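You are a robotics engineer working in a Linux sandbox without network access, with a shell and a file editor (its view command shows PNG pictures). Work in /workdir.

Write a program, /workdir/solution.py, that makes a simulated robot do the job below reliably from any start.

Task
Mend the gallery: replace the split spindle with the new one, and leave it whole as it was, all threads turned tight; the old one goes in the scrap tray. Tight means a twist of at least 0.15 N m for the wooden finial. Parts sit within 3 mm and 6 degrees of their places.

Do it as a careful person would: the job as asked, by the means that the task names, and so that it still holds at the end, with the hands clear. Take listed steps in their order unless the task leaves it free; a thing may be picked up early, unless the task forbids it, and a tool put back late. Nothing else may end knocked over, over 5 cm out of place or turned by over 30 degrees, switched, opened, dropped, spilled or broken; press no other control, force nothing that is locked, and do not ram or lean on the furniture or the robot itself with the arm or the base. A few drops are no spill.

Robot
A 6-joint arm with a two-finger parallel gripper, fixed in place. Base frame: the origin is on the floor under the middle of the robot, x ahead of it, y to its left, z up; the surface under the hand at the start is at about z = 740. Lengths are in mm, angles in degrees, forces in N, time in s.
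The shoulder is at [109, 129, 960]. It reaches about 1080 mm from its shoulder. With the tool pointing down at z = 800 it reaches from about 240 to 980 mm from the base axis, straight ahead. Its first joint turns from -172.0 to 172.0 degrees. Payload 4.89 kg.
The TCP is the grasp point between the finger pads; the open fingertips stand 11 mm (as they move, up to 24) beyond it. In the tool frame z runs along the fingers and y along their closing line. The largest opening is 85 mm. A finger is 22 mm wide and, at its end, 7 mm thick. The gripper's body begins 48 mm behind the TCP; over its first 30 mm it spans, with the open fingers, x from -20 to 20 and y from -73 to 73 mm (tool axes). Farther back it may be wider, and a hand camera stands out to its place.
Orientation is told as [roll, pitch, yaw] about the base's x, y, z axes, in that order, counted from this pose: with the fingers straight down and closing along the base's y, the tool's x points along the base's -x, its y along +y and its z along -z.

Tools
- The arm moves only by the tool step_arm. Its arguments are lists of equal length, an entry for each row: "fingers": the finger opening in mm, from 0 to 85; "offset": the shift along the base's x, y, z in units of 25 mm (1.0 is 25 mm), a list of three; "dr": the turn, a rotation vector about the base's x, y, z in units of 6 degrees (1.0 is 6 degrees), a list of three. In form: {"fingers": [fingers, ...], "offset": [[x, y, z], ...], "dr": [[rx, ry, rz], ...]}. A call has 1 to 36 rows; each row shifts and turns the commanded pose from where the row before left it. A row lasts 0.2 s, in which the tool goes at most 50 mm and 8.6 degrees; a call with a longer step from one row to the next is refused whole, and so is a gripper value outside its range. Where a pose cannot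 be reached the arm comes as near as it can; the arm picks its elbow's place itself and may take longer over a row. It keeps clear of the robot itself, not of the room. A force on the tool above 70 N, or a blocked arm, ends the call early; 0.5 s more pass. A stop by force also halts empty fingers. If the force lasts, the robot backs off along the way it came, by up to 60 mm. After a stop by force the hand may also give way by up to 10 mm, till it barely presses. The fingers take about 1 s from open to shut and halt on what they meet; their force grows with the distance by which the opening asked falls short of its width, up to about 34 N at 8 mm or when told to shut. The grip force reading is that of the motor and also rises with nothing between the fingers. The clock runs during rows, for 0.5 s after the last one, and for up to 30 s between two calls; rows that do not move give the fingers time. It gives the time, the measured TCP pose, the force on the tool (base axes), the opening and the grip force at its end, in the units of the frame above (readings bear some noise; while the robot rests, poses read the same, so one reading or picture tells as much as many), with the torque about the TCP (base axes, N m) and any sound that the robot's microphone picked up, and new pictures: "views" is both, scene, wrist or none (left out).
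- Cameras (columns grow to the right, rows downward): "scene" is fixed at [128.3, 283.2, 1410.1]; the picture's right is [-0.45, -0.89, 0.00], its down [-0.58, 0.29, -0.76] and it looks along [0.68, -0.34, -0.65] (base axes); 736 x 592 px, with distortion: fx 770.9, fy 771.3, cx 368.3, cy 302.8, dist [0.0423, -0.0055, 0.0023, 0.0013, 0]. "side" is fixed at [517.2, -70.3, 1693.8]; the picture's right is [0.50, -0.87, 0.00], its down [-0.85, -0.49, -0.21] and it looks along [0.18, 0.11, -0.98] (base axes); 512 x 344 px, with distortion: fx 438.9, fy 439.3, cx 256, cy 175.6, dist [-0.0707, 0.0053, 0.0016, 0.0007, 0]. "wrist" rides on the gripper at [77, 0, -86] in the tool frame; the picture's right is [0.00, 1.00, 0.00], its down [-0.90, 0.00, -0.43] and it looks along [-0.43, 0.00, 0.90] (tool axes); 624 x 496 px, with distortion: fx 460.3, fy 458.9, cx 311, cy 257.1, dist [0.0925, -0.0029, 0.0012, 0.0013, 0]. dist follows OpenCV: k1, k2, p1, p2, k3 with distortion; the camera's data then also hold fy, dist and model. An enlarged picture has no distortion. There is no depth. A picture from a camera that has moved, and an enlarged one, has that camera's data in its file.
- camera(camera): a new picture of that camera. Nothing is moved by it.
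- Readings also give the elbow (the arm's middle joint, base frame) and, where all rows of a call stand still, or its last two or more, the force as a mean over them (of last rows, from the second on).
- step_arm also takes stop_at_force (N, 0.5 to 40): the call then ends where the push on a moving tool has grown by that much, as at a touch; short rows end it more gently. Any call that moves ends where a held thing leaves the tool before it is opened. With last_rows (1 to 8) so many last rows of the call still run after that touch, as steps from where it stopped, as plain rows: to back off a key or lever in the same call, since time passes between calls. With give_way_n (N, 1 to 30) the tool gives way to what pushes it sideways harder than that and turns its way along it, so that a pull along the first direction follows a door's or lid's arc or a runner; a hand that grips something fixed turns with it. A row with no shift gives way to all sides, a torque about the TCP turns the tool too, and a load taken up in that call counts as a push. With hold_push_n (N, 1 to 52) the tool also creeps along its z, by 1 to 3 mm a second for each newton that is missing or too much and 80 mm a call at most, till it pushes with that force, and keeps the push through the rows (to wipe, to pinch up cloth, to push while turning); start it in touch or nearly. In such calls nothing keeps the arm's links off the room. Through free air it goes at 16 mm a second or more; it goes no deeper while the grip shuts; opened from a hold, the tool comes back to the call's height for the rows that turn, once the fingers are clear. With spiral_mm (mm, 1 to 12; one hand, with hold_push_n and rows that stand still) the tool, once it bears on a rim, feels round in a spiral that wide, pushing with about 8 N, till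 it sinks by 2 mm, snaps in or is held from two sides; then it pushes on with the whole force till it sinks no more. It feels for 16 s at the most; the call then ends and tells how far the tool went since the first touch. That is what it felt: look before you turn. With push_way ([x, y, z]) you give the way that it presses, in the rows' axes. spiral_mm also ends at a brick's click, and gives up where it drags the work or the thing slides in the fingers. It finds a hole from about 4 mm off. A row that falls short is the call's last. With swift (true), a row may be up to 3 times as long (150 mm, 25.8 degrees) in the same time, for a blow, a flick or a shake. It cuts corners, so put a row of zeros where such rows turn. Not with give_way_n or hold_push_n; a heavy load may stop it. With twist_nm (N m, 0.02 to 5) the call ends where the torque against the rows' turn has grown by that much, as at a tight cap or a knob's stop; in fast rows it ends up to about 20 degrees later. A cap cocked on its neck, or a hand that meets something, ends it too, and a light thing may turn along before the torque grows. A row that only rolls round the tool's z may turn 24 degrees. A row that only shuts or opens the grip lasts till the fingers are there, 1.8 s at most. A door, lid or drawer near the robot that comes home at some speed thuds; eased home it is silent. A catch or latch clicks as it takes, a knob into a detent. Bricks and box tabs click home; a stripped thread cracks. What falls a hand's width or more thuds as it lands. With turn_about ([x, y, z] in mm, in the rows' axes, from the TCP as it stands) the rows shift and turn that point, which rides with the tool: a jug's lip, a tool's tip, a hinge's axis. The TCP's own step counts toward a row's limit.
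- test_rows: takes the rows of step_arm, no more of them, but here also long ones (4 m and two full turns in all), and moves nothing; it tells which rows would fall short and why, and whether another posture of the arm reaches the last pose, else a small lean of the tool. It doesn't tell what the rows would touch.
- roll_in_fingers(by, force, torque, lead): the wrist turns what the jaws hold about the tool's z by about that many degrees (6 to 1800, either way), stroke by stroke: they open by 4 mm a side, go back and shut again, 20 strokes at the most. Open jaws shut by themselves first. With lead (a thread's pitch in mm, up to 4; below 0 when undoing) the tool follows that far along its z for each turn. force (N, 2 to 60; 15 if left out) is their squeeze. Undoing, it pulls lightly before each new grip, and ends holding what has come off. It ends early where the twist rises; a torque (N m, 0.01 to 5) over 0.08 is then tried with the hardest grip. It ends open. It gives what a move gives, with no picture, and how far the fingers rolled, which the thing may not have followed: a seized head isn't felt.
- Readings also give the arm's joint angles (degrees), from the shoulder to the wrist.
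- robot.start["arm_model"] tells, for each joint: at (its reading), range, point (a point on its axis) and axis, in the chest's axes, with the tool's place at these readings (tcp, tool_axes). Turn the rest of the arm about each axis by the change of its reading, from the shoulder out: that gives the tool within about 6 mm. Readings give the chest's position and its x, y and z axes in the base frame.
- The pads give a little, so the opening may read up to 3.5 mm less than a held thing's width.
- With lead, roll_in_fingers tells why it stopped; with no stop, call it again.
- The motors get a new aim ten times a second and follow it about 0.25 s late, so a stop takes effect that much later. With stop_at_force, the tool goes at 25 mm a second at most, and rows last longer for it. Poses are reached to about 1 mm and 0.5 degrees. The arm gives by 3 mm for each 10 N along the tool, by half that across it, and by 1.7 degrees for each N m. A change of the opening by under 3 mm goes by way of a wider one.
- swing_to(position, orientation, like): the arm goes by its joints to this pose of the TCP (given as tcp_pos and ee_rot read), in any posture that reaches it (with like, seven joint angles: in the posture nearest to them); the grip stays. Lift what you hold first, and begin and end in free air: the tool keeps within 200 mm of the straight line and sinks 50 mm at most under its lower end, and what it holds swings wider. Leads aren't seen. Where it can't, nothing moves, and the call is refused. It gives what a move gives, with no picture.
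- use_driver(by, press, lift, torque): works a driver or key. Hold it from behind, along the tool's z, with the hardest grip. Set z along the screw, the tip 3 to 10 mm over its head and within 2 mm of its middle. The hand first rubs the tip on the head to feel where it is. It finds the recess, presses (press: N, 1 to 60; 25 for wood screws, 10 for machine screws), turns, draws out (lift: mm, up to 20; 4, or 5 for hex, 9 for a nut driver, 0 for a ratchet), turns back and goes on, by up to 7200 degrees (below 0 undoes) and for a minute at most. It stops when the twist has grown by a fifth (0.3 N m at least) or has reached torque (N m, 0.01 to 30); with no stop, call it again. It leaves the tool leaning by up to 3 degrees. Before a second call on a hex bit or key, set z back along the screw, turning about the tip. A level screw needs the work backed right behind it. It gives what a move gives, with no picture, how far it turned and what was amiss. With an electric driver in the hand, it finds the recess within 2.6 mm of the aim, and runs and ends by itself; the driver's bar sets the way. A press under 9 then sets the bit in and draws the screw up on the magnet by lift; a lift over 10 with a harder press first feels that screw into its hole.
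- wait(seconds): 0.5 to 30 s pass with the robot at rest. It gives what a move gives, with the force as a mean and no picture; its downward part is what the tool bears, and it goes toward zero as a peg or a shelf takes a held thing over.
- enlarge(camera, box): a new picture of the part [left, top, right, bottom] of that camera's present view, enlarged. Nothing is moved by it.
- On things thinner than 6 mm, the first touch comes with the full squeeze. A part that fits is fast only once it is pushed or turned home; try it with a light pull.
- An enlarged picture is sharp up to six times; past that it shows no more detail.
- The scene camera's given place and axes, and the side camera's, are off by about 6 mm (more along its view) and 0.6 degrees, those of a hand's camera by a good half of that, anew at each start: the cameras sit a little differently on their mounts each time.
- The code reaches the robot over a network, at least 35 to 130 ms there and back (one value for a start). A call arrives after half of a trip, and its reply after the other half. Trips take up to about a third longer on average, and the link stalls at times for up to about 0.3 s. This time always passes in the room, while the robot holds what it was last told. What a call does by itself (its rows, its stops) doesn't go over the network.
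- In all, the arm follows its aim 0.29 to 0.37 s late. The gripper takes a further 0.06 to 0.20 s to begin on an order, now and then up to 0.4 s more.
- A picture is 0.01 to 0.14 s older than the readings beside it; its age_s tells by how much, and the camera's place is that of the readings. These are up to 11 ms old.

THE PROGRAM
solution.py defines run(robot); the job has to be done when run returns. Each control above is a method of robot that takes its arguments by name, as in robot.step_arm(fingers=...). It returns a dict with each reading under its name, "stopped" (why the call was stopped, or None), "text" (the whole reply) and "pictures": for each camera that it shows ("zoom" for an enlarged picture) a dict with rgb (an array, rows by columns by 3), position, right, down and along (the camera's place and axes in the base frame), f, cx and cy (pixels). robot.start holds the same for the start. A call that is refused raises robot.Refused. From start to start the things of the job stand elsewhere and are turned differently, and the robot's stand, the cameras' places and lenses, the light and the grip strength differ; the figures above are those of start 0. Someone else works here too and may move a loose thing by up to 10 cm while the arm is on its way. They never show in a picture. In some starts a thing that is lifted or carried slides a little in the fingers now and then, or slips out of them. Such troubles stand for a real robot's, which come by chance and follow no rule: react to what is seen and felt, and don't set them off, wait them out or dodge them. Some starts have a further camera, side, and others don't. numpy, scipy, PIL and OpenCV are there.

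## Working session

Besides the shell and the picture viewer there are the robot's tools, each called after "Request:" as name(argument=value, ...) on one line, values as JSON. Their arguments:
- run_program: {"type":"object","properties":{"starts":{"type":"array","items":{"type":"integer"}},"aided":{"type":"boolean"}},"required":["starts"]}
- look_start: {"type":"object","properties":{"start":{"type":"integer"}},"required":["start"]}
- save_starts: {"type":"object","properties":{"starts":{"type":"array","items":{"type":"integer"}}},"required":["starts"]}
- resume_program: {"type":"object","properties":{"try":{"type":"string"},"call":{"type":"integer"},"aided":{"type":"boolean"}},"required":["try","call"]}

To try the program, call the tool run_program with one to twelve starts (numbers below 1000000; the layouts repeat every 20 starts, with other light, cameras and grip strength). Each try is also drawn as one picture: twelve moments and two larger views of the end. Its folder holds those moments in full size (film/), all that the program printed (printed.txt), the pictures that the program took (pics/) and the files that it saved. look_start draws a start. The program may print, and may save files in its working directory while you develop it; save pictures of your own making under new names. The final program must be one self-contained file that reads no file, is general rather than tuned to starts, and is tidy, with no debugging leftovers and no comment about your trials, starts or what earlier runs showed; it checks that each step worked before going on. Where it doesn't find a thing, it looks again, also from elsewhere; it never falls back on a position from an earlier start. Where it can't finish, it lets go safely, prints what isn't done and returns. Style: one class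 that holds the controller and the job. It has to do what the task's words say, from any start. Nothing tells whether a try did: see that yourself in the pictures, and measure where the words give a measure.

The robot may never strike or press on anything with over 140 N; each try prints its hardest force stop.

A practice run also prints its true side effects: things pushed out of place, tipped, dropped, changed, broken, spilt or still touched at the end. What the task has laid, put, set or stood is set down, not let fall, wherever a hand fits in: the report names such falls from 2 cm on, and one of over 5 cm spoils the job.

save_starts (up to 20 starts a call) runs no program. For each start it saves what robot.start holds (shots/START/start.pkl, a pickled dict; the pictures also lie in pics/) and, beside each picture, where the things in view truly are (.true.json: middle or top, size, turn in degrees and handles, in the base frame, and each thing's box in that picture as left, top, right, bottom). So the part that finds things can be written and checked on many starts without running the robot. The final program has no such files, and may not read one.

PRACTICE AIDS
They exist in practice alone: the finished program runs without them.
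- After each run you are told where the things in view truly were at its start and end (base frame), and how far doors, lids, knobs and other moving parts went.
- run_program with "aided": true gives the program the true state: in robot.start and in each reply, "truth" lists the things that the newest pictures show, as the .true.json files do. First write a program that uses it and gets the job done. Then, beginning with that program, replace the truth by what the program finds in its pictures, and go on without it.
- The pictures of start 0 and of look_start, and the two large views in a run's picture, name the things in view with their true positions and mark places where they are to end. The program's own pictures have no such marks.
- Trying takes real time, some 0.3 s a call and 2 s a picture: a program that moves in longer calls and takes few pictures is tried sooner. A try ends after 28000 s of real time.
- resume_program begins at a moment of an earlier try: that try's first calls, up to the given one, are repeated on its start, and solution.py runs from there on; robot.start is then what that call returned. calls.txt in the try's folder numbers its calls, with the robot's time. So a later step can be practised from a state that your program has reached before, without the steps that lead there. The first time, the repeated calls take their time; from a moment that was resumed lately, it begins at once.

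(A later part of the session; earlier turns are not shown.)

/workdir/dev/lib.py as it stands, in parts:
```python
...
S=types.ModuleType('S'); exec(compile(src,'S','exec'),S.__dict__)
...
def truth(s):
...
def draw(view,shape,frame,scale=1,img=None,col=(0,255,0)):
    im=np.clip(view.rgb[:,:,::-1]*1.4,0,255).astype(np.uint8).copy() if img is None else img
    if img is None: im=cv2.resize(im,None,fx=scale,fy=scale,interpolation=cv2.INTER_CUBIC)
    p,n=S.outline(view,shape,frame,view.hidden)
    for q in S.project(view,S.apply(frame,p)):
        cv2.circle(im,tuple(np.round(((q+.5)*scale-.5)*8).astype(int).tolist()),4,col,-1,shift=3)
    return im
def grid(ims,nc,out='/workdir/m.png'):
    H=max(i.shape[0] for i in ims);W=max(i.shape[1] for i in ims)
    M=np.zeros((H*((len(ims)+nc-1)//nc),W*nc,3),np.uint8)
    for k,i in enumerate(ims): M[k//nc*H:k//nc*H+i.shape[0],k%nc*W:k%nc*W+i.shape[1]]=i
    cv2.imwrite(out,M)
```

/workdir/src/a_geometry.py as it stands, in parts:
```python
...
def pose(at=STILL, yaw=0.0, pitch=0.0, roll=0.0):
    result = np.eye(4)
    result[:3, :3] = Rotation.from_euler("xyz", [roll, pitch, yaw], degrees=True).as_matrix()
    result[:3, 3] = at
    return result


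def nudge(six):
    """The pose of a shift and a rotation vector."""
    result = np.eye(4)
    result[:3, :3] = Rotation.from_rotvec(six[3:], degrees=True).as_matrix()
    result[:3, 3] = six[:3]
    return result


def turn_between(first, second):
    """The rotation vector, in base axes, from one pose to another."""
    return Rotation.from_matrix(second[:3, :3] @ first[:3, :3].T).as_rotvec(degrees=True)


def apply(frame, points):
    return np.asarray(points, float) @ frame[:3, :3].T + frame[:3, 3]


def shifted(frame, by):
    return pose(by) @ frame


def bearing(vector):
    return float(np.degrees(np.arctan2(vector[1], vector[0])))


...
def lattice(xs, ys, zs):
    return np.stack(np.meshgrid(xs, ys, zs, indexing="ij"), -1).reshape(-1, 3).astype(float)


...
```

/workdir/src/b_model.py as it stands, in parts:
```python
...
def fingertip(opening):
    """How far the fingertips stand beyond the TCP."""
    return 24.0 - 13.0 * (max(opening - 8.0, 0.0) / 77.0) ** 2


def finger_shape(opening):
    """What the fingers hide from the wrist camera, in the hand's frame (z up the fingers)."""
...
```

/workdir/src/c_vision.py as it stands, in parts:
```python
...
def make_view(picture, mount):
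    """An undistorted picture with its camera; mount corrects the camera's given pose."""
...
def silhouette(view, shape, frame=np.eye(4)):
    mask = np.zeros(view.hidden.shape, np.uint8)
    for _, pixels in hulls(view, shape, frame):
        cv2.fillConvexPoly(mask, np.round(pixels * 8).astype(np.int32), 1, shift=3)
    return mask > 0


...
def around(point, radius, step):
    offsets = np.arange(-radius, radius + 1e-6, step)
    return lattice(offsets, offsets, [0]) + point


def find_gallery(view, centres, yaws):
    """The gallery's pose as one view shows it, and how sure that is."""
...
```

```bash
cd /workdir && python - <<'E'
import pickle,numpy as np
for s in range(0,40,3):
    st=pickle.load(open(f'shots/{s}/start.pkl','rb')); m=st['arm_model']
    P=np.array(m['point']);A=np.array(m['axis']);t=np.array(m['tcp'])
    n=A[1]; pl=lambda v:np.linalg.norm(v-(v@n)*n)
    print(s,st['chest position'],st['chest axes'][0],P[0],round((t-P[0])@n,1),round(pl(P[3]-P[1]),1),round(pl(P[4]-P[3]),1),round(pl(P[5]-P[4]),1),round(P[5][2]-t[2],1),round(pl(P[1]-P[0]),1),st['joint angles'])
E
cat runs/008_start0/printed.txt | cut -c1-260 | head -50; grep -n "test_rows" dev/e*.py | head; grep -h -i "short\|reach" runs/*/printed.txt | cut -c1-400 | head
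```

```text
0 [0.1, -0.0, 960.0] [1.0, 0.0, 0.0] [60.  0.  0.] 134.0 425.0 392.0 0.1 242.0 0.0 [-21.0, -0.4, 0.0, 100.8, 100.4, 90.0, -21.0]
3 [0.0, 0.0, 960.1] [1.0, 0.0, 0.0] [60.  0.  0.] 134.0 425.0 392.0 0.0 242.0 0.0 [-53.8, 12.6, 0.0, 87.7, 100.3, 90.0, -53.8]
6 [0.1, -0.2, 960.2] [1.0, -0.0004, 0.0] [60.  0.  0.] 134.1 425.0 392.0 0.0 242.0 0.0 [55.9, 3.8, 0.0, 86.4, 90.3, 90.0, 55.9]
9 [0.1, 0.1, 959.9] [1.0, -0.0004, 0.0] [60.  0.  0.] 133.9 425.0 392.0 0.0 242.0 0.0 [52.4, 8.8, 0.0, 86.8, 95.6, 90.0, 52.4]
12 [-0.1, 0.1, 960.2] [1.0, 0.0004, 0.0] [60.  0.  0.] 133.9 425.0 392.0 0.0 242.0 0.0 [-36.6, -0.3, 0.0, 97.4, 97.1, 90.0, -36.7]
15 [-0.1, 0.2, 960.0] [1.0, -0.0002, 0.0] [60.  0.  0.] 133.9 425.0 392.0 0.0 242.0 0.0 [-61.2, -16.6, 0.0, 114.3, 97.7, 90.0, -61.2]
18 [0.0, -0.0, 960.0] [1.0, 0.0, 0.0] [60.  0.  0.] 134.0 425.0 392.0 0.0 242.0 0.0 [10.9, -8.2, 0.0, 101.2, 93.0, 90.0, 10.9]
21 [-0.1, -0.0, 959.8] [1.0, -0.0004, 0.0] [60.  0.  0.] 134.0 425.0 392.0 0.0 242.1 0.0 [101.4, 10.2, 0.0, 81.4, 91.6, 90.0, 101.4]
24 [-0.1, -0.3, 959.9] [1.0, 0.0, 0.0] [60.  0.  0.] 134.0 425.0 392.0 0.0 242.0 0.0 [5.2, -0.3, 0.0, 94.7, 94.4, 90.0, 5.2]
27 [-0.1, -0.1, 960.1] [1.0, 0.0004, 0.0] [60.  0.  0.] 134.1 425.0 392.1 0.0 242.0 0.0 [-8.5, 7.2, 0.0, 92.1, 99.3, 90.0, -8.5]
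30 [-0.1, -0.1, 960.0] [1.0, 0.0004, 0.0] [60.  0.  0.] 134.2 425.0 391.9 0.1 241.9 0.0 [-34.2, -0.9, 0.0, 94.2, 93.4, 90.0, -34.2]
33 [0.0, 0.2, 959.9] [1.0, -0.0004, 0.0] [60.  0.  0.] 133.9 425.0 392.0 0.0 242.0 0.0 [39.9, -11.5, 0.0, 104.0, 92.5, 90.0, 39.9]
36 [-0.1, 0.1, 960.0] [1.0, 0.0004, 0.0] [60.  0.  0.] 133.7 425.0 392.1 0.0 242.0 0.0 [-45.0, -7.0, 0.0, 111.6, 104.6, 90.1, -45.0]
39 [-0.2, -0.1, 960.0] [1.0, 0.0, 0.0] [60.  0.  0.] 134.0 425.0 392.1 0.0 242.0 0.0 [21.2, -12.3, 0.0, 105.6, 93.3, 90.0, 21.2]
 t 254.9 uvz [ 18.6 -91.4 945.3] err [0. 0. 0.] r [0.0, -0.2, -44.7] F [-0.1  0.2  0.6] T [0.02, -0.01, 0.01] o 45.3 g 0.1 
go t 258.1 uvz [-36.  -56.  939.6] err [ 2.9  2.8 -0.4] r [-0.3, 0.1, 45.0] F [-0.6  0.5 -0.3] T [0.02, 0.03, -0.01] o 26.4 g 0.1 
go t 260.0 uvz [-36.  -32.9 865.1] err [ 1.7  1.8 -1.3] r [0.2, -44.6, 44.7] F [-0.8  0.1  0.9] T [0.01, -0.03, -0.03] o 26.4 g 0.1 
go t 262.2 uvz [-35.6  -4.2 837.8] err [ 2.3  1.8 -0.3] r [0.3, -44.6, 44.6] F [ 1.  -0.6  0.2] T [-0.01, 0.03, -0.03] o 26.4 g 0.0 
grip t 264.5 uvz [-35.6  -4.3 838. ] err [ 2.2  1.7 -0.1] r [0.3, -44.7, 44.6] F [-0.05 -0.24  0.05] T [-0.04, 0.0, -0.02] o 12.8 g 33.7 
go t 266.2 uvz [-35.5  -4.2 839.7] err [ 2.3  1.7 -2.4] r [0.3, -44.7, 44.6] F [-0.05  0.14 -0.06] T [-0.02, 0.0, 0.0] o 12.8 g 33.6 
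go t 267.8 uvz [-35.5  -4.4 845. ] err [ 2.2  1.6 -1.1] r [0.3, -44.7, 44.6] F [ 0.   -0.14 -0.28] T [0.02, 0.02, 0.01] o 12.8 g 33.2 
go t 269.3 uvz [-36.   -4.5 849.1] err [ 1.8  1.8 -1. ] r [0.3, -44.7, 44.6] F [ 0.22 -0.25  0.15] T [0.03, 0.0, -0.02] o 12.8 g 33.8 
go t 270.9 uvz [-35.8  -4.3 853.2] err [ 2.1  1.8 -0.9] r [0.3, -44.7, 44.6] F [-0.07 -0.23 -0.28] T [-0.01, 0.01, -0.02] o 12.8 g 33.4 
go t 272.0 uvz [-37.   -3.7 872. ] err [ 1.6  3.1 -2.1] r [0.3, -44.7, 44.6] F [-0.3 -0.3 -0.2] T [-0.01, 0.0, -0.04] o 12.8 g 24.4 
   truth [('split ', [-37.5, 0.1, 837.0], -45.0, 0, [791.0, 883.0])]
go t 273.5 uvz [-37.  -59.5 937.9] err [-0.3  1.  -2.1] r [0.3, -44.7, 44.7] F [ 0.4 -1.1 -0.3] T [0.0, 0.05, 0.0] o 12.8 g 33.5 
go t 277.1 uvz [241.4 -34.6 898. ] err [ 4.   2.1 -2. ] r [-0.5, 45.2, 44.8] F [ 0.2 -1.1 -0.4] T [-0.02, -0.01, 0.01] o 12.8 g 33.7 
   truth [('spindl', [-71.4, 0.1, 803.0], -45.0, 0, [757.0, 849.0]), ('spindl', [-160.5, -120.1, 794.0], -45.0, 0, [748.0, 840.0]), ('spindl', [0.0, -0.6, 803.0], -45.0, 0, [757.0, 849.0]), ('spindl', [36.1, 0.1, 803.0], -45.0, 0, [757.0, 849.0]), ('spindl', [
go t 278.8 uvz [240.2 -28.  800.1] err [3.  2.7 0.1] r [-0.5, 45.2, 44.6] F [-0.7  1.8 -0.3] T [0.01, 0.0, 0.02] o 12.8 g 33.5 
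   truth [('split ', [239.7, -62.1, 795.0], -45.0, 89, [785.0, 806.0])]
go t 282.2 uvz [239.2 -29.3 768.9] err [0. 0. 0.] r [-0.4, 45.3, 44.7] F [-0.7  0.6  0.7] T [0.01, 0.04, -0.01] o 12.8 g 33.9 stopped in row 13: the force on the tool changed by as much as was asked; the commanded pose now lies on the row's line, as far along 
   truth [('split ', [239.7, -63.6, 765.0], -45.0, 89, [754.0, 775.0])]
go t 283.5 uvz [239.7 -29.2 770. ] err [ 0.4 -0.3 -0.4] r [-0.5, 45.2, 44.6] F [-1.   0.2 -0.1] T [-0.03, -0.02, -0.02] o 12.8 g 33.6 
grip t 284.9 uvz [240.  -29.6 770. ] err [ 0.3 -0.8 -0.4] r [0.2, 45.4, 45.1] F [-0.29  0.13 -0.03] T [-0.02, 0.01, -0.01] o 30.2 g 0.1 
   truth [('split ', [239.7, -62.1, 751.0], -39.0, 91, [742.0, 760.0])]
go t 286.6 uvz [238.1 -30.5 895.4] err [ -1.7  -0.1 -25. ] r [-0.2, 44.9, 45.0] F [-0.3 -0.3 -0.5] T [0.02, 0.01, 0.03] o 30.2 g 0.0 
   truth [('split ', [239.7, -62.1, 751.0], -39.0, 91, [742.0, 760.0])]
go t 289.4 uvz [-36.   -2.  897.7] err [ -1.4  -1.4 -22.3] r [-0.3, -0.3, 45.0] F [-0.1  0.2  0.3] T [-0.03, 0.03, 0.0] o 39.9 g 0.1 
go t 292.9 uvz [-161.3 -122.   893.9] err [ -2.3  -0.5 -26.1] r [-0.1, -0.5, -44.9] F [-0.1 -0.3  0.3] T [-0.01, -0.04, -0.03] o 39.9 g 0.1 
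go t 294.2 uvz [-161.4 -119.8  839. ] err [ -0.8   1.2 -26. ] r [-0.2, -0.4, -44.8] F [ 0.8  0.4 -0.2] T [-0.02, 0.02, -0.03] o 39.9 g 0.0 
go t 296.3 uvz [-161.2 -121.7  807.8] err [ -2.   -0.3 -26.2] r [-0.2, -0.4, -44.8] F [-0.1 -0.1 -0.6] T [0.01, 0.02, -0.01] o 39.9 g 0.0 
grip t 298.3 uvz [-161.2 -120.7  808.2] err [ -1.3   0.4 -25.8] r [0.2, -0.4, -44.8] F [ 1.64  1.39 -0.11] T [0.08, -0.13, 0.04] o 13.6 g 33.6 
go t 300.0 uvz [-161.3 -120.8  812.2] err [ -1.5   0.4 -25.8] r [0.2, -0.5, -44.8] F [ 2.65  2.05 -1.08] T [0.1, -0.14, 0.0] o 13.6 g 34.2 
go t 301.5 uvz [-161.5 -120.6  816.1] err [ -1.4   0.7 -25.9] r [0.0, -0.4, -44.8] F [ 1.4   0.72 -0.68] T [0.02, -0.06, 0.0] o 13.6 g 33.2 
go t 303.1 uvz [-161.3 -121.   820.3] err [ -1.6   0.2 -25.7] r [-0.2, -0.4, -44.8] F [-0.03 -0.15 -0.03] T [0.0, 0.01, 0.01] o 13.6 g 34.5 
go t 304.6 uvz [-161.4 -121.   824.2] err [ -1.7   0.3 -25.8] r [-0.2, -0.4, -44.8] F [-0.38 -0.04 -0.13] T [0.01, 0.01, 0.0] o 13.6 g 34.2 
go t 305.7 uvz [-163.8 -121.   874.5] err [ -3.4   2.  -25.5] r [-0.2, -0.4, -44.8] F [ 0.1 -0.5  0.1] T [-0.01, -0.02, -0.02] o 13.6 g 34.2 
   truth [('spindl', [-71.4, 0.1, 803.0], -45.0, 0, [757.0, 849.0]), ('spindl', [-162.6, -120.8, 860.0], -45.0, 0, [814.0, 906.0]), ('spindl', [0.0, -0.6, 803.0], -45.0, 0, [757.0, 849.0]), ('spindl', [36.1, 0.1, 803.0], -45.0, 0, [757.0, 849.0]), ('spindl', [
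```

```bash
cd /workdir && cat >> src/b_model.py <<'E'

# ----------------------------------------------------------------- the arm

# The hand's frame is the pose that the readings give: z up the fingers, y along their closing line.
WRIST = 242.0
SIDE_STEP, WRIST_LINK, ARM_REACH = 134.0, 100.0, 805.0
ROLL_LIMIT = 171.0


def arm_axes(shoulder, point, up):
    """For a hand at a point: the axis of the shoulder's and elbow's joints, and the wrist link's."""
    out = point + WRIST * up - shoulder
    pan = np.arctan2(out[1], out[0]) - np.arcsin(min(SIDE_STEP / norm(out[:2]), 1.0))
    across = np.array([-np.sin(pan), np.cos(pan), 0.0])
    link = np.cross(across, up)
    return across, link / norm(link)


def roll_of(shoulder, hand):
    """The angle of the last joint at a pose of the hand."""
    link = arm_axes(shoulder, hand[:3, 3], hand[:3, 2])[1]
    return bearing(link @ hand[:3, :2])


def hand_at(shoulder, point, up, roll):
    """The hand's pose for a place, a direction of the fingers and an angle of the last joint."""
    up = up / norm(up)
    link = arm_axes(shoulder, point, up)[1]
    hand = pose(point)
    hand[:3, :3] = np.column_stack([link, np.cross(up, link), up])
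    return hand @ pose(yaw=-roll)


def in_reach(shoulder, hand):
    across, link = arm_axes(shoulder, hand[:3, 3], hand[:3, 2])
    out = apply(hand, (0, 0, WRIST)) - WRIST_LINK * link - shoulder
    upright = abs(across @ hand[:3, 2]) < 0.9
    return (upright and 200 < norm(out - across * (out @ across)) < ARM_REACH
            and abs(roll_of(shoulder, hand)) <= ROLL_LIMIT + 0.5)


def solid(xs, ys, zs, step):
    return lattice(*(np.linspace(low, high, int(np.ceil(abs(high - low) / step)) + 1)
                     for low, high in (xs, ys, zs)))


def hand_points(shoulder, hand, opening):
    """Points that fill the fingers, the gripper, its camera and the wrist."""
    tip, gap = -fingertip(opening), opening / 2
    wide = min(gap + 42, 73)
    points = [solid((-20, 20), (-wide, wide), (48, 78), 15),
              solid((-38, 38), (-45, 45), (78, 140), 20),
              solid((-42, 42), (-42, 42), (140, WRIST + 50), 28),
              solid((-102, -52), (-25, 25), (76, 125), 17)]
    for side in (-1, 1):
        points += [solid((-10, 10), (side * gap, side * (gap + 7)), (tip + 1, tip + 12), 10),
                   solid((-12, 12), (side * gap, side * (gap + 15)), (tip + 13, tip + 38), 12),
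                   solid((-17, 17), (side * gap, side * (gap + 28)), (tip + 42, 48), 14)]
    across, link = arm_axes(shoulder, hand[:3, 3], hand[:3, 2])
    axes = np.array([link, across, np.cross(link, across)])
    wrist = solid((-WRIST_LINK - 50, 0), (-170, 55), (-50, 50), 34) @ axes + apply(hand, (0, 0, WRIST))
    return np.vstack([apply(hand, np.vstack(points)), wrist])


def bounds(shape, frame):
    """An obstacle: the box around a shape."""
    points = np.vstack(shape)
    return SimpleNamespace(into=inv(frame), low=points.min(0), high=points.max(0))


def distance(points, boxes):
    gaps = [999.0]
    for box in boxes:
        local = apply(box.into, points)
        gaps.append(norm(local - np.clip(local, box.low, box.high), axis=1).min())
    return min(gaps)

E
cat > src/d_motion.py <<'E'

# ----------------------------------------------------------------- the job

class GalleryMender:
    """Drives the robot through the repair. A step that goes wrong raises RuntimeError."""

    def __init__(self, robot):
        self.robot = robot
        self.reading = robot.start
        self.shoulder = (np.array(robot.start["chest position"], float)
                         + np.array(robot.start["arm_model"]["point"][0]) @ np.array(robot.start["chest axes"]))
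        self.aim = self.hand()
        self.doubt = np.array([1.0, 1.0, 1.0, 0.1, 0.1, 0.1])
        self.fingers = float(np.clip(robot.start["opening"], 0, 85))
        self.mounts = {name: np.eye(4) for name in robot.start["pictures"]}
        self.gallery = self.tray = self.socket = self.held = self.in_hand = None
        self.fixed_wood, self.fixtures, self.parts = [], [], []

    # ---- moving

    def hand(self):
        roll, pitch, yaw = self.reading["ee_rot"]
        return pose(self.reading["tcp_pos"], yaw, pitch, roll)

    def force(self):
        return np.array(self.reading.get("mean force") or self.reading["force"], float)

    def note(self, reply, noise, unknown):
        """Take in a reply and bring the estimate of the commanded pose up to date.

        Rows count from the commanded pose, which the readings show only with noise and with the
        arm's give. unknown marks the axes along which the call has left it at an unknown place.
        """
        self.reading = reply
        hand = self.hand()
        give = 0.15 * (self.force() + hand[:3, 2] * (self.force() @ hand[:3, 2]))
        error = np.concatenate([hand[:3, 3] - give - self.aim[:3, 3], turn_between(self.aim, hand)])
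        noise = np.array([noise] * 3 + [0.3] * 3)
        self.doubt += np.where(unknown | (np.abs(error) > 4 * noise + 1.5), 1e6, 0.001)
        gain = self.doubt / (self.doubt + noise ** 2)
        self.doubt *= 1 - gain
        point = self.aim[:3, 3] + (gain * error)[:3]
        self.aim = nudge(np.concatenate([STILL, (gain * error)[3:]])) @ self.aim
        self.aim[:3, 3] = point
        if self.held is not None:
            if reply["opening"] < self.held.width - 7 or "left the tool" in (reply["stopped"] or ""):
                part, self.held = self.held, None
                part.state = "lost"
                raise RuntimeError(f"the {part.name} slipped from the fingers")
            self.held.pose = hand @ self.in_hand

    def send(self, poses, **options):
        """Run rows through these poses. Returns why they were stopped, or None."""
        for first in range(0, len(poses), 36):
            chain = [self.aim] + poses[first:first + 36]
            shifts = np.array([b[:3, 3] - a[:3, 3] for a, b in zip(chain, chain[1:])])
            turns = np.array([turn_between(a, b) for a, b in zip(chain, chain[1:])])
            reply = self.robot.step_arm(fingers=[self.fingers] * len(shifts),
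                                        offset=(shifts / 25).round(5).tolist(),
                                        dr=(turns / 6).round(5).tolist(), **options)
            steps = np.abs(np.hstack([shifts, turns])).max(0)
            speed = norm(steps[:3])
            unknown = (steps > 0.3) & bool(reply["stopped"]) | ("hold_push_n" in options)
            self.aim = chain[-1].copy()
            self.note(reply, 0.5 + speed / 20 if speed > 0.3 else 1.5, unknown)
            if reply["stopped"]:
                return reply["stopped"]
        return None

    def way(self, start, goal, speed):
        """Poses from one to the other that keep the last joint within its range."""
        rolls = [roll_of(self.shoulder, hand) for hand in (start, goal)]
        lean = np.degrees(np.arccos(min(start[:3, 2] @ goal[:3, 2], 1.0)))
        count = int(max(norm(goal[:3, 3] - start[:3, 3]) / speed, np.hypot(rolls[1] - rolls[0], lean) / 8)) + 1
        while True:
            poses = [start]
            for share in np.linspace(0, 1, count + 1)[1:]:
                blend = (1 - share) * start + share * goal
                poses.append(hand_at(self.shoulder, blend[:3, 3], blend[:3, 2], np.interp(share, (0, 1), rolls)))
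            if max(norm(turn_between(a, b)) for a, b in zip(poses, poses[1:])) < 8.3:
                return poses[1:]
            count += 1

    def move(self, goal, speed=40.0, **options):
        """A straight move through free air."""
        stopped = self.send(self.way(self.aim, goal, speed), **options)
        if stopped or norm(self.aim[:3, 3] - goal[:3, 3]) > 8:
            raise RuntimeError(f"a move fell short: {stopped}")

    def rise(self, by, speed=20.0, **options):
        self.move(shifted(self.aim, by * UP), speed, **options)

    def touch(self, depth, force):
        """Go down until something is felt; True if it was."""
        return bool(self.send(self.way(self.aim, shifted(self.aim, -depth * UP), 3.0), stop_at_force=force))

    def roll(self, by, step=24.0, **options):
        count = int(np.ceil(abs(by) / step))
        return self.send([self.aim @ pose(yaw=by * (k + 1) / count) for k in range(count)], **options)

    def set_fingers(self, opening):
        self.fingers = float(opening)
        self.send([self.aim])

    # ---- looking

    def look(self, camera="wrist"):
        view = make_view(self.robot.camera(camera=camera)["pictures"][camera], self.mounts[camera])
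        if camera == "wrist":
            view.hidden |= silhouette(view, finger_shape(self.reading["opening"]), self.hand())
        return view

E
cat > dev/x1.py <<'E'

import pickle, time
def run(robot):
    m=GalleryMender(robot)
    print(time.time())
    best=max((find_gallery(make_view(p,np.eye(4)),around((0,0,740),1100,8),np.arange(0,180,4)) for c,p in robot.start['pictures'].items() if c=='scene'),key=lambda a:a[1])
    G=best[0]; print(G[:3,3],bearing(G[:,0]),best[1])
    m.rise(max(0,1075-m.aim[2,3])+1)
    V=[pose((0,-120,335),90),pose((200,-120,335),90),pose((0,-40,260),90),pose((0,-150,185),90,-40),pose((-70,-100,150),90,-45),pose((70,-100,150),90,-45),pose((-110,0,200),90),
       pose((40,0,270),0),pose((-40,0,270),180),pose((-60,-30,220),-90),pose((60,-30,220),-90)]
    out=[]
    for i,v in enumerate(V):
        g=G@v
        print(i,in_reach(m.shoulder,g),roll_of(m.shoulder,g))
        if not in_reach(m.shoulder,g): continue
        m.move(g); r=m.reading
        print('   ',r['time'],r['joint angles'],np.round(m.hand()[:3,3]-g[:3,3],1),np.round(m.aim[:3,3]-g[:3,3],1),time.time())
        p=robot.camera(camera='wrist')['pictures']['wrist']
        out.append((p,m.hand(),r['opening']))
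    pickle.dump((out,robot.start['pictures']),open('views.pkl','wb'))
    m.move(G@pose((0,-120,335),90))
E
cat src/[a-d]_*.py dev/x1.py > solution.py
```

```text
(no output)
```

Request:
run_program(starts=[0,6,11,15])

```text
start 0: the program ran to its end; ended at 40 s after 24 calls; force stops 0; side effects: none; picture: runs/014_start0/film.png
truly, at the start (base frame, mm): spindle middle [639.0, 146.0, 803.0], turned -45.0 degrees; spindle middle [491.0, 124.0, 794.0], turned -45.0 degrees; spindle middle [689.0, 95.0, 803.0], turned -45.0 degrees; spindle middle [715.0, 70.0, 803.0], turned -45.0 degrees; spindle middle [740.0, 45.0, 803.0], turned -45.0 degrees; gallery hand rail middle [689.0, 95.0, 848.0], turned -45.0 degrees; wooden finial middle [612.0, 173.0, 875.0], turned -45.0 degrees; wooden finial middle [767.0, 18.0, 875.0], turned -45.0 degrees; split spindle middle [664.0, 121.0, 803.0], turned -45.0 degrees; scrap tray top [810.0, -124.0, 744.0], turned -45.0 degrees; scrap tray middle [810.0, -124.0, 753.0], turned -45.0 degrees
truly, at the end (base frame, mm): spindle middle [639.0, 146.0, 803.0], turned -45.0 degrees; spindle middle [491.0, 124.0, 794.0], turned -45.0 degrees; spindle middle [689.0, 95.0, 803.0], turned -45.0 degrees; spindle middle [715.0, 70.0, 803.0], turned -45.0 degrees; spindle middle [740.0, 45.0, 803.0], turned -45.0 degrees; gallery hand rail middle [689.0, 95.0, 848.0], turned -45.0 degrees; wooden finial middle [612.0, 173.0, 875.0], turned -45.0 degrees; wooden finial middle [767.0, 18.0, 875.0], turned -45.0 degrees; split spindle middle [664.0, 121.0, 803.0], turned -45.0 degrees; scrap tray top [810.0, -124.0, 744.0], turned -45.0 degrees; scrap tray middle [810.0, -124.0, 753.0], turned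 -45.0 degrees; gallery leaflet middle [908.0, 177.0, 873.0], turned -61.0 degrees
1797872581.008147
[693.91776614  94.70322148 740.        ] -44.86037554751205 0.8405453714817754
0 True -58.254311309361576
    4.0 [-13.1, 6.4, 0.0, 93.2, 99.2, 90.0, -58.4] [-0.1  1.  -0.2] [-0.   0.2 -0.1] 1797872585.3520074
1 True -66.89324616358134
    6.2 [-21.8, 27.8, 0.0, 65.0, 93.0, 90.0, -67.0] [-0.2 -0.5  0.5] [-0. -0.  0.] 1797872587.8582408
2 True -51.59336863981634
    8.3 [-6.2, 16.8, 0.0, 92.0, 109.1, 90.3, -51.2] [ 0.2  0.9 -0.8] [ 0.  0. -0.] 1797872590.6242847
3 True -76.14088875214294
    10.4 [-34.2, 6.6, 0.0, 130.5, 146.1, 50.8, -76.2] [ 0.3 -0.6  0.9] [ 0.  -0.1  0.1] 1797872592.670563
4 True -65.19452461503742
    11.9 [-26.5, 11.7, 0.0, 139.3, 168.3, 48.1, -65.0] [-1.2  1.6  1.1] [-0.1  0.1  0.1] 1797872594.4005053
5 True -71.75053975910299
    13.7 [-31.9, 22.6, 0.0, 120.5, 155.6, 46.3, -72.0] [-0.2 -1.3 -0.6] [-0.  -0.1 -0. ] 1797872596.3822272
6 True -41.23050561286601
    16.0 [4.1, 16.5, 0.0, 101.7, 118.4, 90.3, -41.0] [-0.   0.2  0.1] [0. 0. 0.] 1797872598.204062
7 True 38.97812954868571
    19.4 [-6.0, 23.6, 0.0, 80.8, 104.6, 89.9, 39.0] [-1.2 -0.9 -0.4] [-0.2 -0.1 -0. ] 1797872600.7328987
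8 True -136.19029506390575
    24.7 [-1.1, 17.5, 0.0, 89.5, 107.1, 89.9, -136.2] [ 0.   0.3 -1. ] [-0.   0.1 -0.2] 1797872604.52429
9 True 133.02113703374062
    32.4 [-1.7, 15.7, 0.0, 99.8, 115.4, 90.0, 133.3] [ 2.1  1.9 -1.3] [ 0.5  0.5 -0.3] 1797872609.3676336
10 True 125.79132502814636
    34.0 [-9.2, 25.3, 0.0, 85.9, 111.0, 89.9, 125.7] [ 4.5 -1.4  0.6] [ 0.1 -0.   0. ] 1797872611.5719206

start 6: the program ran to its end; ended at 36 s after 22 calls; force stops 0; side effects: none; picture: runs/014_start6/film.png
truly, at the start (base frame, mm): spindle middle [398.0, 705.0, 803.0], turned 0.0 degrees; spindle middle [310.0, 585.0, 794.0], turned 0.0 degrees; spindle middle [470.0, 705.0, 803.0], turned 0.0 degrees; spindle middle [506.0, 705.0, 803.0], turned 0.0 degrees; spindle middle [542.0, 705.0, 803.0], turned 0.0 degrees; gallery hand rail middle [470.0, 705.0, 848.0], turned 0.0 degrees; wooden finial middle [360.0, 705.0, 875.0], turned 0.0 degrees; wooden finial middle [580.0, 705.0, 875.0], turned 0.0 degrees; split spindle middle [434.0, 705.0, 803.0], turned 0.0 degrees; scrap tray top [710.0, 635.0, 744.0], turned 0.0 degrees
truly, at the end (base frame, mm): spindle middle [398.0, 705.0, 803.0], turned 0.0 degrees; spindle middle [310.0, 585.0, 794.0], turned 0.0 degrees; spindle middle [470.0, 705.0, 803.0], turned 0.0 degrees; spindle middle [506.0, 705.0, 803.0], turned 0.0 degrees; spindle middle [542.0, 705.0, 803.0], turned 0.0 degrees; gallery hand rail middle [470.0, 705.0, 848.0], turned 0.0 degrees; wooden finial middle [360.0, 705.0, 875.0], turned 0.0 degrees; wooden finial middle [580.0, 705.0, 875.0], turned 0.0 degrees; split spindle middle [434.0, 705.0, 803.0], turned 0.0 degrees; scrap tray top [710.0, 635.0, 744.0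], turned 0.0 degrees; scrap tray middle [710.0, 635.0, 753.0], turned 0.0 degrees
1797872581.4622262
[463.19574976 694.88213481 740.        ] 0.15379637442480876 0.8146208110755909
0 True -46.19870533434489
    5.0 [43.9, 28.0, 0.0, 64.7, 92.3, 89.9, -46.3] [ 0.8 -0.1 -0.7] [ 0.1 -0.  -0.1] 1797872584.9493475
1 False -55.749593352611384
2 True -41.79708148693871
    6.3 [48.3, 39.2, 0.0, 57.8, 96.9, 90.0, -41.8] [ 0.8 -0.2 -1.2] [ 0. -0. -0.] 1797872587.853601
3 True -53.002239501116264
    8.4 [30.1, 24.1, 0.0, 110.6, 157.6, 56.1, -53.0] [ 0.2 -0.3  0.5] [ 0. -0.  0.] 1797872590.07774
4 True -42.932995883831055
    9.8 [37.6, 29.6, 0.0, 115.0, 175.9, 56.2, -42.8] [-0.6  0.6 -0.7] [-0.  0. -0.] 1797872591.8542464
5 True -51.31558820114007
    11.3 [29.6, 37.3, 0.0, 98.6, 161.8, 51.7, -51.3] [-2.3 -0.5 -0.8] [-0.1 -0.  -0. ] 1797872593.5778525
6 True -33.26109628822978
    13.5 [56.9, 38.6, 0.0, 68.0, 106.6, 90.1, -33.2] [-0.8 -0.8 -1.2] [-0.  -0.  -0.1] 1797872595.7656643
7 True 47.98036911680136
    16.4 [48.1, 49.0, 0.0, 39.0, 88.0, 90.0, 47.9] [-0.9 -0.5  0.4] [-0.1 -0.   0. ] 1797872597.9841208
8 True -127.5777661190914
    21.6 [52.6, 41.6, 0.0, 52.2, 93.6, 90.0, -127.4] [-0.1  0.   0.2] [-0.  0.  0.] 1797872601.8934393
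9 True 142.23203215054028
    29.1 [52.3, 37.0, 0.0, 67.5, 104.4, 89.9, 142.1] [-0.1 -1.3 -1.6] [-0.  -0.3 -0.4] 1797872606.9279516
10 True 135.48465500375437
    30.6 [45.6, 47.2, 0.0, 49.6, 96.6, 89.9, 135.4] [ 0.1  0.5 -0.5] [ 0.  0. -0.] 1797872609.1672451

start 11: the program ran to its end; ended at 39 s after 24 calls; force stops 0; side effects: none; picture: runs/014_start11/film.png
truly, at the start (base frame, mm): spindle middle [248.0, 555.0, 803.0], turned 0.0 degrees; spindle middle [160.0, 435.0, 794.0], turned 0.0 degrees; spindle middle [320.0, 555.0, 803.0], turned 0.0 degrees; spindle middle [356.0, 555.0, 803.0], turned 0.0 degrees; spindle middle [392.0, 555.0, 803.0], turned 0.0 degrees; gallery hand rail middle [320.0, 555.0, 848.0], turned 0.0 degrees; wooden finial middle [210.0, 555.0, 875.0], turned 0.0 degrees; wooden finial middle [430.0, 555.0, 875.0], turned 0.0 degrees; split spindle middle [284.0, 555.0, 803.0], turned 0.0 degrees; scrap tray top [560.0, 485.0, 744.0], turned 0.0 degrees
truly, at the end (base frame, mm): spindle middle [248.0, 555.0, 803.0], turned 0.0 degrees; spindle middle [160.0, 435.0, 794.0], turned 0.0 degrees; spindle middle [320.0, 555.0, 803.0], turned 0.0 degrees; spindle middle [356.0, 555.0, 803.0], turned 0.0 degrees; spindle middle [392.0, 555.0, 803.0], turned 0.0 degrees; gallery hand rail middle [320.0, 555.0, 848.0], turned 0.0 degrees; wooden finial middle [210.0, 555.0, 875.0], turned 0.0 degrees; wooden finial middle [430.0, 555.0, 875.0], turned 0.0 degrees; split spindle middle [284.0, 555.0, 803.0], turned 0.0 degrees; scrap tray top [560.0, 485.0, 744.0], turned 0.0 degrees; scrap tray middle [560.0, 485.0, 753.0], turned 0.0 degrees
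1797872582.0219235
[327.81881132 565.32680731 740.        ] 0.21803411311688733 0.8124953144589167
0 True -46.23648801675004
    5.6 [43.9, 2.3, 0.0, 97.8, 100.1, 89.8, -46.5] [ 0.8  0.4 -1.4] [ 0.1  0.  -0.2] 1797872586.3778808
1 True -58.5812138824726
    7.4 [31.6, 19.8, 0.0, 76.8, 96.6, 89.8, -58.5] [ 1.1  0.2 -2. ] [ 0.   0.  -0.1] 1797872589.264215
2 True -40.390876061193374
    9.4 [49.8, 14.3, 0.0, 95.1, 109.2, 90.0, -40.2] [-0.1 -0.5 -1. ] [ 0. -0. -0.] 1797872591.3418763
3 True -61.29684713092522
    11.4 [23.3, 1.6, 0.0, 140.0, 159.8, 54.0, -61.2] [ 0.4  1.2 -1.7] [ 0.   0.1 -0.1] 1797872593.368041
4 True -46.90222942270993
    12.8 [33.6, 12.3, 0.0, 145.3, 186.6, 53.9, -46.9] [ 0.4 -1.   0.2] [ 0. -0.  0.] 1797872595.3906178
5 True -58.5552715417551
    14.4 [23.4, 18.7, 0.0, 130.8, 170.8, 49.3, -59.0] [ 0.2 -1.   0.1] [ 0. -0.  0.] 1797872596.8909817
6 True -29.042937370072654
    16.6 [61.5, 17.2, 0.0, 100.8, 118.0, 90.2, -28.6] [-2.7  1.1 -0.2] [-0.1  0.  -0. ] 1797872598.8012068
7 True 49.19573087675658
    19.6 [49.3, 21.0, 0.0, 84.4, 105.2, 89.8, 49.1] [ 0.4 -0.8  0.7] [ 0.  -0.1  0.1] 1797872601.5616865
8 True -124.88637404922558
    24.8 [55.4, 16.3, 0.0, 90.9, 107.4, 90.2, -124.9] [ 0.8 -0.5  0.1] [ 0.2 -0.1 -0. ] 1797872604.9331744
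9 True 145.0363480631782
    32.4 [55.2, 14.3, 0.0, 101.6, 116.0, 90.0, 144.9] [ 0.4 -0.5 -1.5] [ 0.1 -0.1 -0.4] 1797872609.7796729
10 True 135.96831691936458
    33.8 [46.2, 21.1, 0.0, 92.3, 113.3, 89.9, 135.8] [-0.6 -0.7 -1.4] [-0. -0. -0.] 1797872611.8976152

start 15: the program ran to its end; ended at 38 s after 24 calls; force stops 0; side effects: none; picture: runs/014_start15/film.png
truly, at the start (base frame, mm): spindle middle [358.0, -639.0, 803.0], turned -135.0 degrees; spindle middle [336.0, -492.0, 794.0], turned -135.0 degrees; spindle middle [307.0, -689.0, 803.0], turned -135.0 degrees; spindle middle [282.0, -715.0, 803.0], turned -135.0 degrees; spindle middle [257.0, -740.0, 803.0], turned -135.0 degrees; gallery hand rail middle [307.0, -689.0, 848.0], turned -135.0 degrees; wooden finial middle [385.0, -612.0, 875.0], turned -135.0 degrees; wooden finial middle [230.0, -767.0, 875.0], turned -135.0 degrees; split spindle middle [333.0, -664.0, 803.0], turned -135.0 degrees; scrap tray top [88.0, -810.0, 744.0], turned -135.0 degrees
truly, at the end (base frame, mm): spindle middle [358.0, -639.0, 803.0], turned -135.0 degrees; spindle middle [336.0, -492.0, 794.0], turned -135.0 degrees; spindle middle [307.0, -689.0, 803.0], turned -135.0 degrees; spindle middle [282.0, -715.0, 803.0], turned -135.0 degrees; spindle middle [257.0, -740.0, 803.0], turned -135.0 degrees; gallery hand rail middle [307.0, -689.0, 848.0], turned -135.0 degrees; wooden finial middle [385.0, -612.0, 875.0], turned -135.0 degrees; wooden finial middle [230.0, -767.0, 875.0], turned -135.0 degrees; split spindle middle [333.0, -664.0, 803.0], turned -135.0 degrees; scrap tray top [88.0, -810.0, 744.0], turned -135.0 degrees; scrap tray middle [88.0, -810.0,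 753.0], turned -135.0 degrees; gallery leaflet middle [430.0, -865.0, 873.0], turned -123.0 degrees
1797872582.766363
[ 295.49114751 -684.37133331  740.        ] -134.58797217551205 0.7852209559056232
0 True -43.8774679775358
    4.6 [-88.6, 16.1, 0.0, 81.3, 97.1, 89.9, -43.9] [-0.4 -1.8  0.2] [-0.  -0.1  0. ] 1797872586.2213247
1 True -55.05425744231588
    6.4 [-99.6, 34.2, 0.0, 55.1, 89.4, 90.0, -55.1] [-0.4 -1.2 -0.2] [-0.  -0.1  0. ] 1797872588.6474578
2 True -39.12770836368259
    8.3 [-83.6, 27.1, 0.0, 77.2, 104.5, 90.3, -39.0] [0.5 1.  0.2] [0. 0. 0.] 1797872591.2487292
3 True -52.74236271073917
    10.3 [-104.3, 14.5, 0.0, 125.5, 163.1, 56.4, -52.7] [-0.3 -0.3  0.3] [-0. -0.  0.] 1797872593.2125864
4 True -41.06299617319035
    11.7 [-95.5, 22.5, 0.0, 129.2, 183.9, 56.8, -40.8] [ 0.1 -0.4  0.2] [ 0. -0.  0.] 1797872594.850543
5 True -51.1849142254073
    13.4 [-105.1, 28.9, 0.0, 114.7, 169.7, 52.0, -51.4] [-0.9  0.1 -1.1] [-0.  0. -0.] 1797872596.7767105
6 True -29.446563420693632
    15.5 [-73.9, 28.9, 0.0, 83.8, 112.8, 90.3, -29.4] [-0.3  0.8 -0.5] [-0.  0. -0.] 1797872598.6900692
7 True 50.41863441072396
    18.5 [-84.3, 34.6, 0.0, 63.9, 98.6, 89.8, 50.3] [-1.1 -0.   0.3] [-0.1  0.   0.1] 1797872601.1308596
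8 True -124.4415390331362
    23.7 [-79.0, 29.7, 0.0, 71.5, 101.0, 90.0, -124.5] [0.7 0.3 0.1] [0.2 0.1 0. ] 1797872604.8565521
9 True 145.51729481549097
    31.2 [-79.0, 26.9, 0.0, 83.6, 110.4, 90.1, 145.4] [ 0.8 -0.7 -0.4] [ 0.2 -0.2 -0.1] 1797872609.682481
10 True 137.6608526851821
    32.8 [-86.9, 34.2, 0.0, 72.1, 106.2, 90.0, 137.9] [ 0.4 -0.2 -1. ] [ 0. -0. -0.] 1797872611.980261
```

```bash
cd /workdir/dev && cat >> lib.py <<'E'
def load_views(d):
    out,pics=pickle.load(open(d+'/views.pkl','rb')); V=[]
    for p,h,o in out:
        v=S.make_view(p,np.eye(4)); v.hidden|=S.silhouette(v,S.finger_shape(o),h); v.hand=h; V.append(v)
    return V
def six(T):
    from scipy.spatial.transform import Rotation
    return np.concatenate([T[:3,3],Rotation.from_matrix(T[:3,:3]).as_rotvec(degrees=True)])
E
cat > t3.py <<'E'
from lib import *
ims=[]
for s in (0,6,11,15):
    V=load_views(f'/workdir/runs/014_start{s}'); G,_=truth(s)
    t=time.time()
    F,q=S.find_gallery(V[0],S.around(G[:3,3]+(10,-12,0),48,3),S.bearing(G[:,0])+np.arange(-5,6,2))
    print(s,'coarse',q,six(S.inv(G)@F))
    F,sh=S.fit(V,S.GALLERY,F,(10,10,5,0,0,2),(24,12,6,3,2.5),mount_spread=(5,5,10,.6,.6,.6))
    print(s,'share',sh,six(S.inv(G)@F),'mount',six(S.inv(V[0].given)@V[0].pose),time.time()-t)
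    if s==0: ims=[draw(v,S.GALLERY,F) for v in V]
grid(ims[:9],3)
E
python t3.py
```

```text
0 coarse 0.6375154057503225 [ 0.6  -2.43  0.    0.    0.   -0.04]
0 share 0.7995857893898359 [-1.13  0.72  0.93  0.    0.   -0.05] mount [-0.73  4.4  12.55  0.05 -0.15 -0.03] 2.0757930278778076
6 coarse 0.7708453091879959 [ 1.1  -5.21  0.    0.    0.   -0.33]
6 share 0.8176297067499566 [ 0.41 -0.87  0.57  0.    0.   -0.03] mount [ 0.28 -0.4  -0.65 -0.67  0.02 -0.01] 1.8918144702911377
11 coarse 0.6531222905325196 [ 1.6  -0.92  0.    0.    0.   -0.3 ]
11 share 0.8150523118461019 [0.32 0.32 0.47 0.   0.   0.06] mount [ 2.48 -0.34 -6.97 -0.15 -0.03 -0.3 ] 1.9292633533477783
15 coarse 0.7223200124144925 [ 1.82  1.37  0.    0.    0.   -0.02]
15 share 0.7933377527345045 [-0.24 -0.13  0.21  0.    0.   -0.08] mount [-0.65 -2.95  6.   -0.3   0.2   0.01] 1.3228435516357422
```

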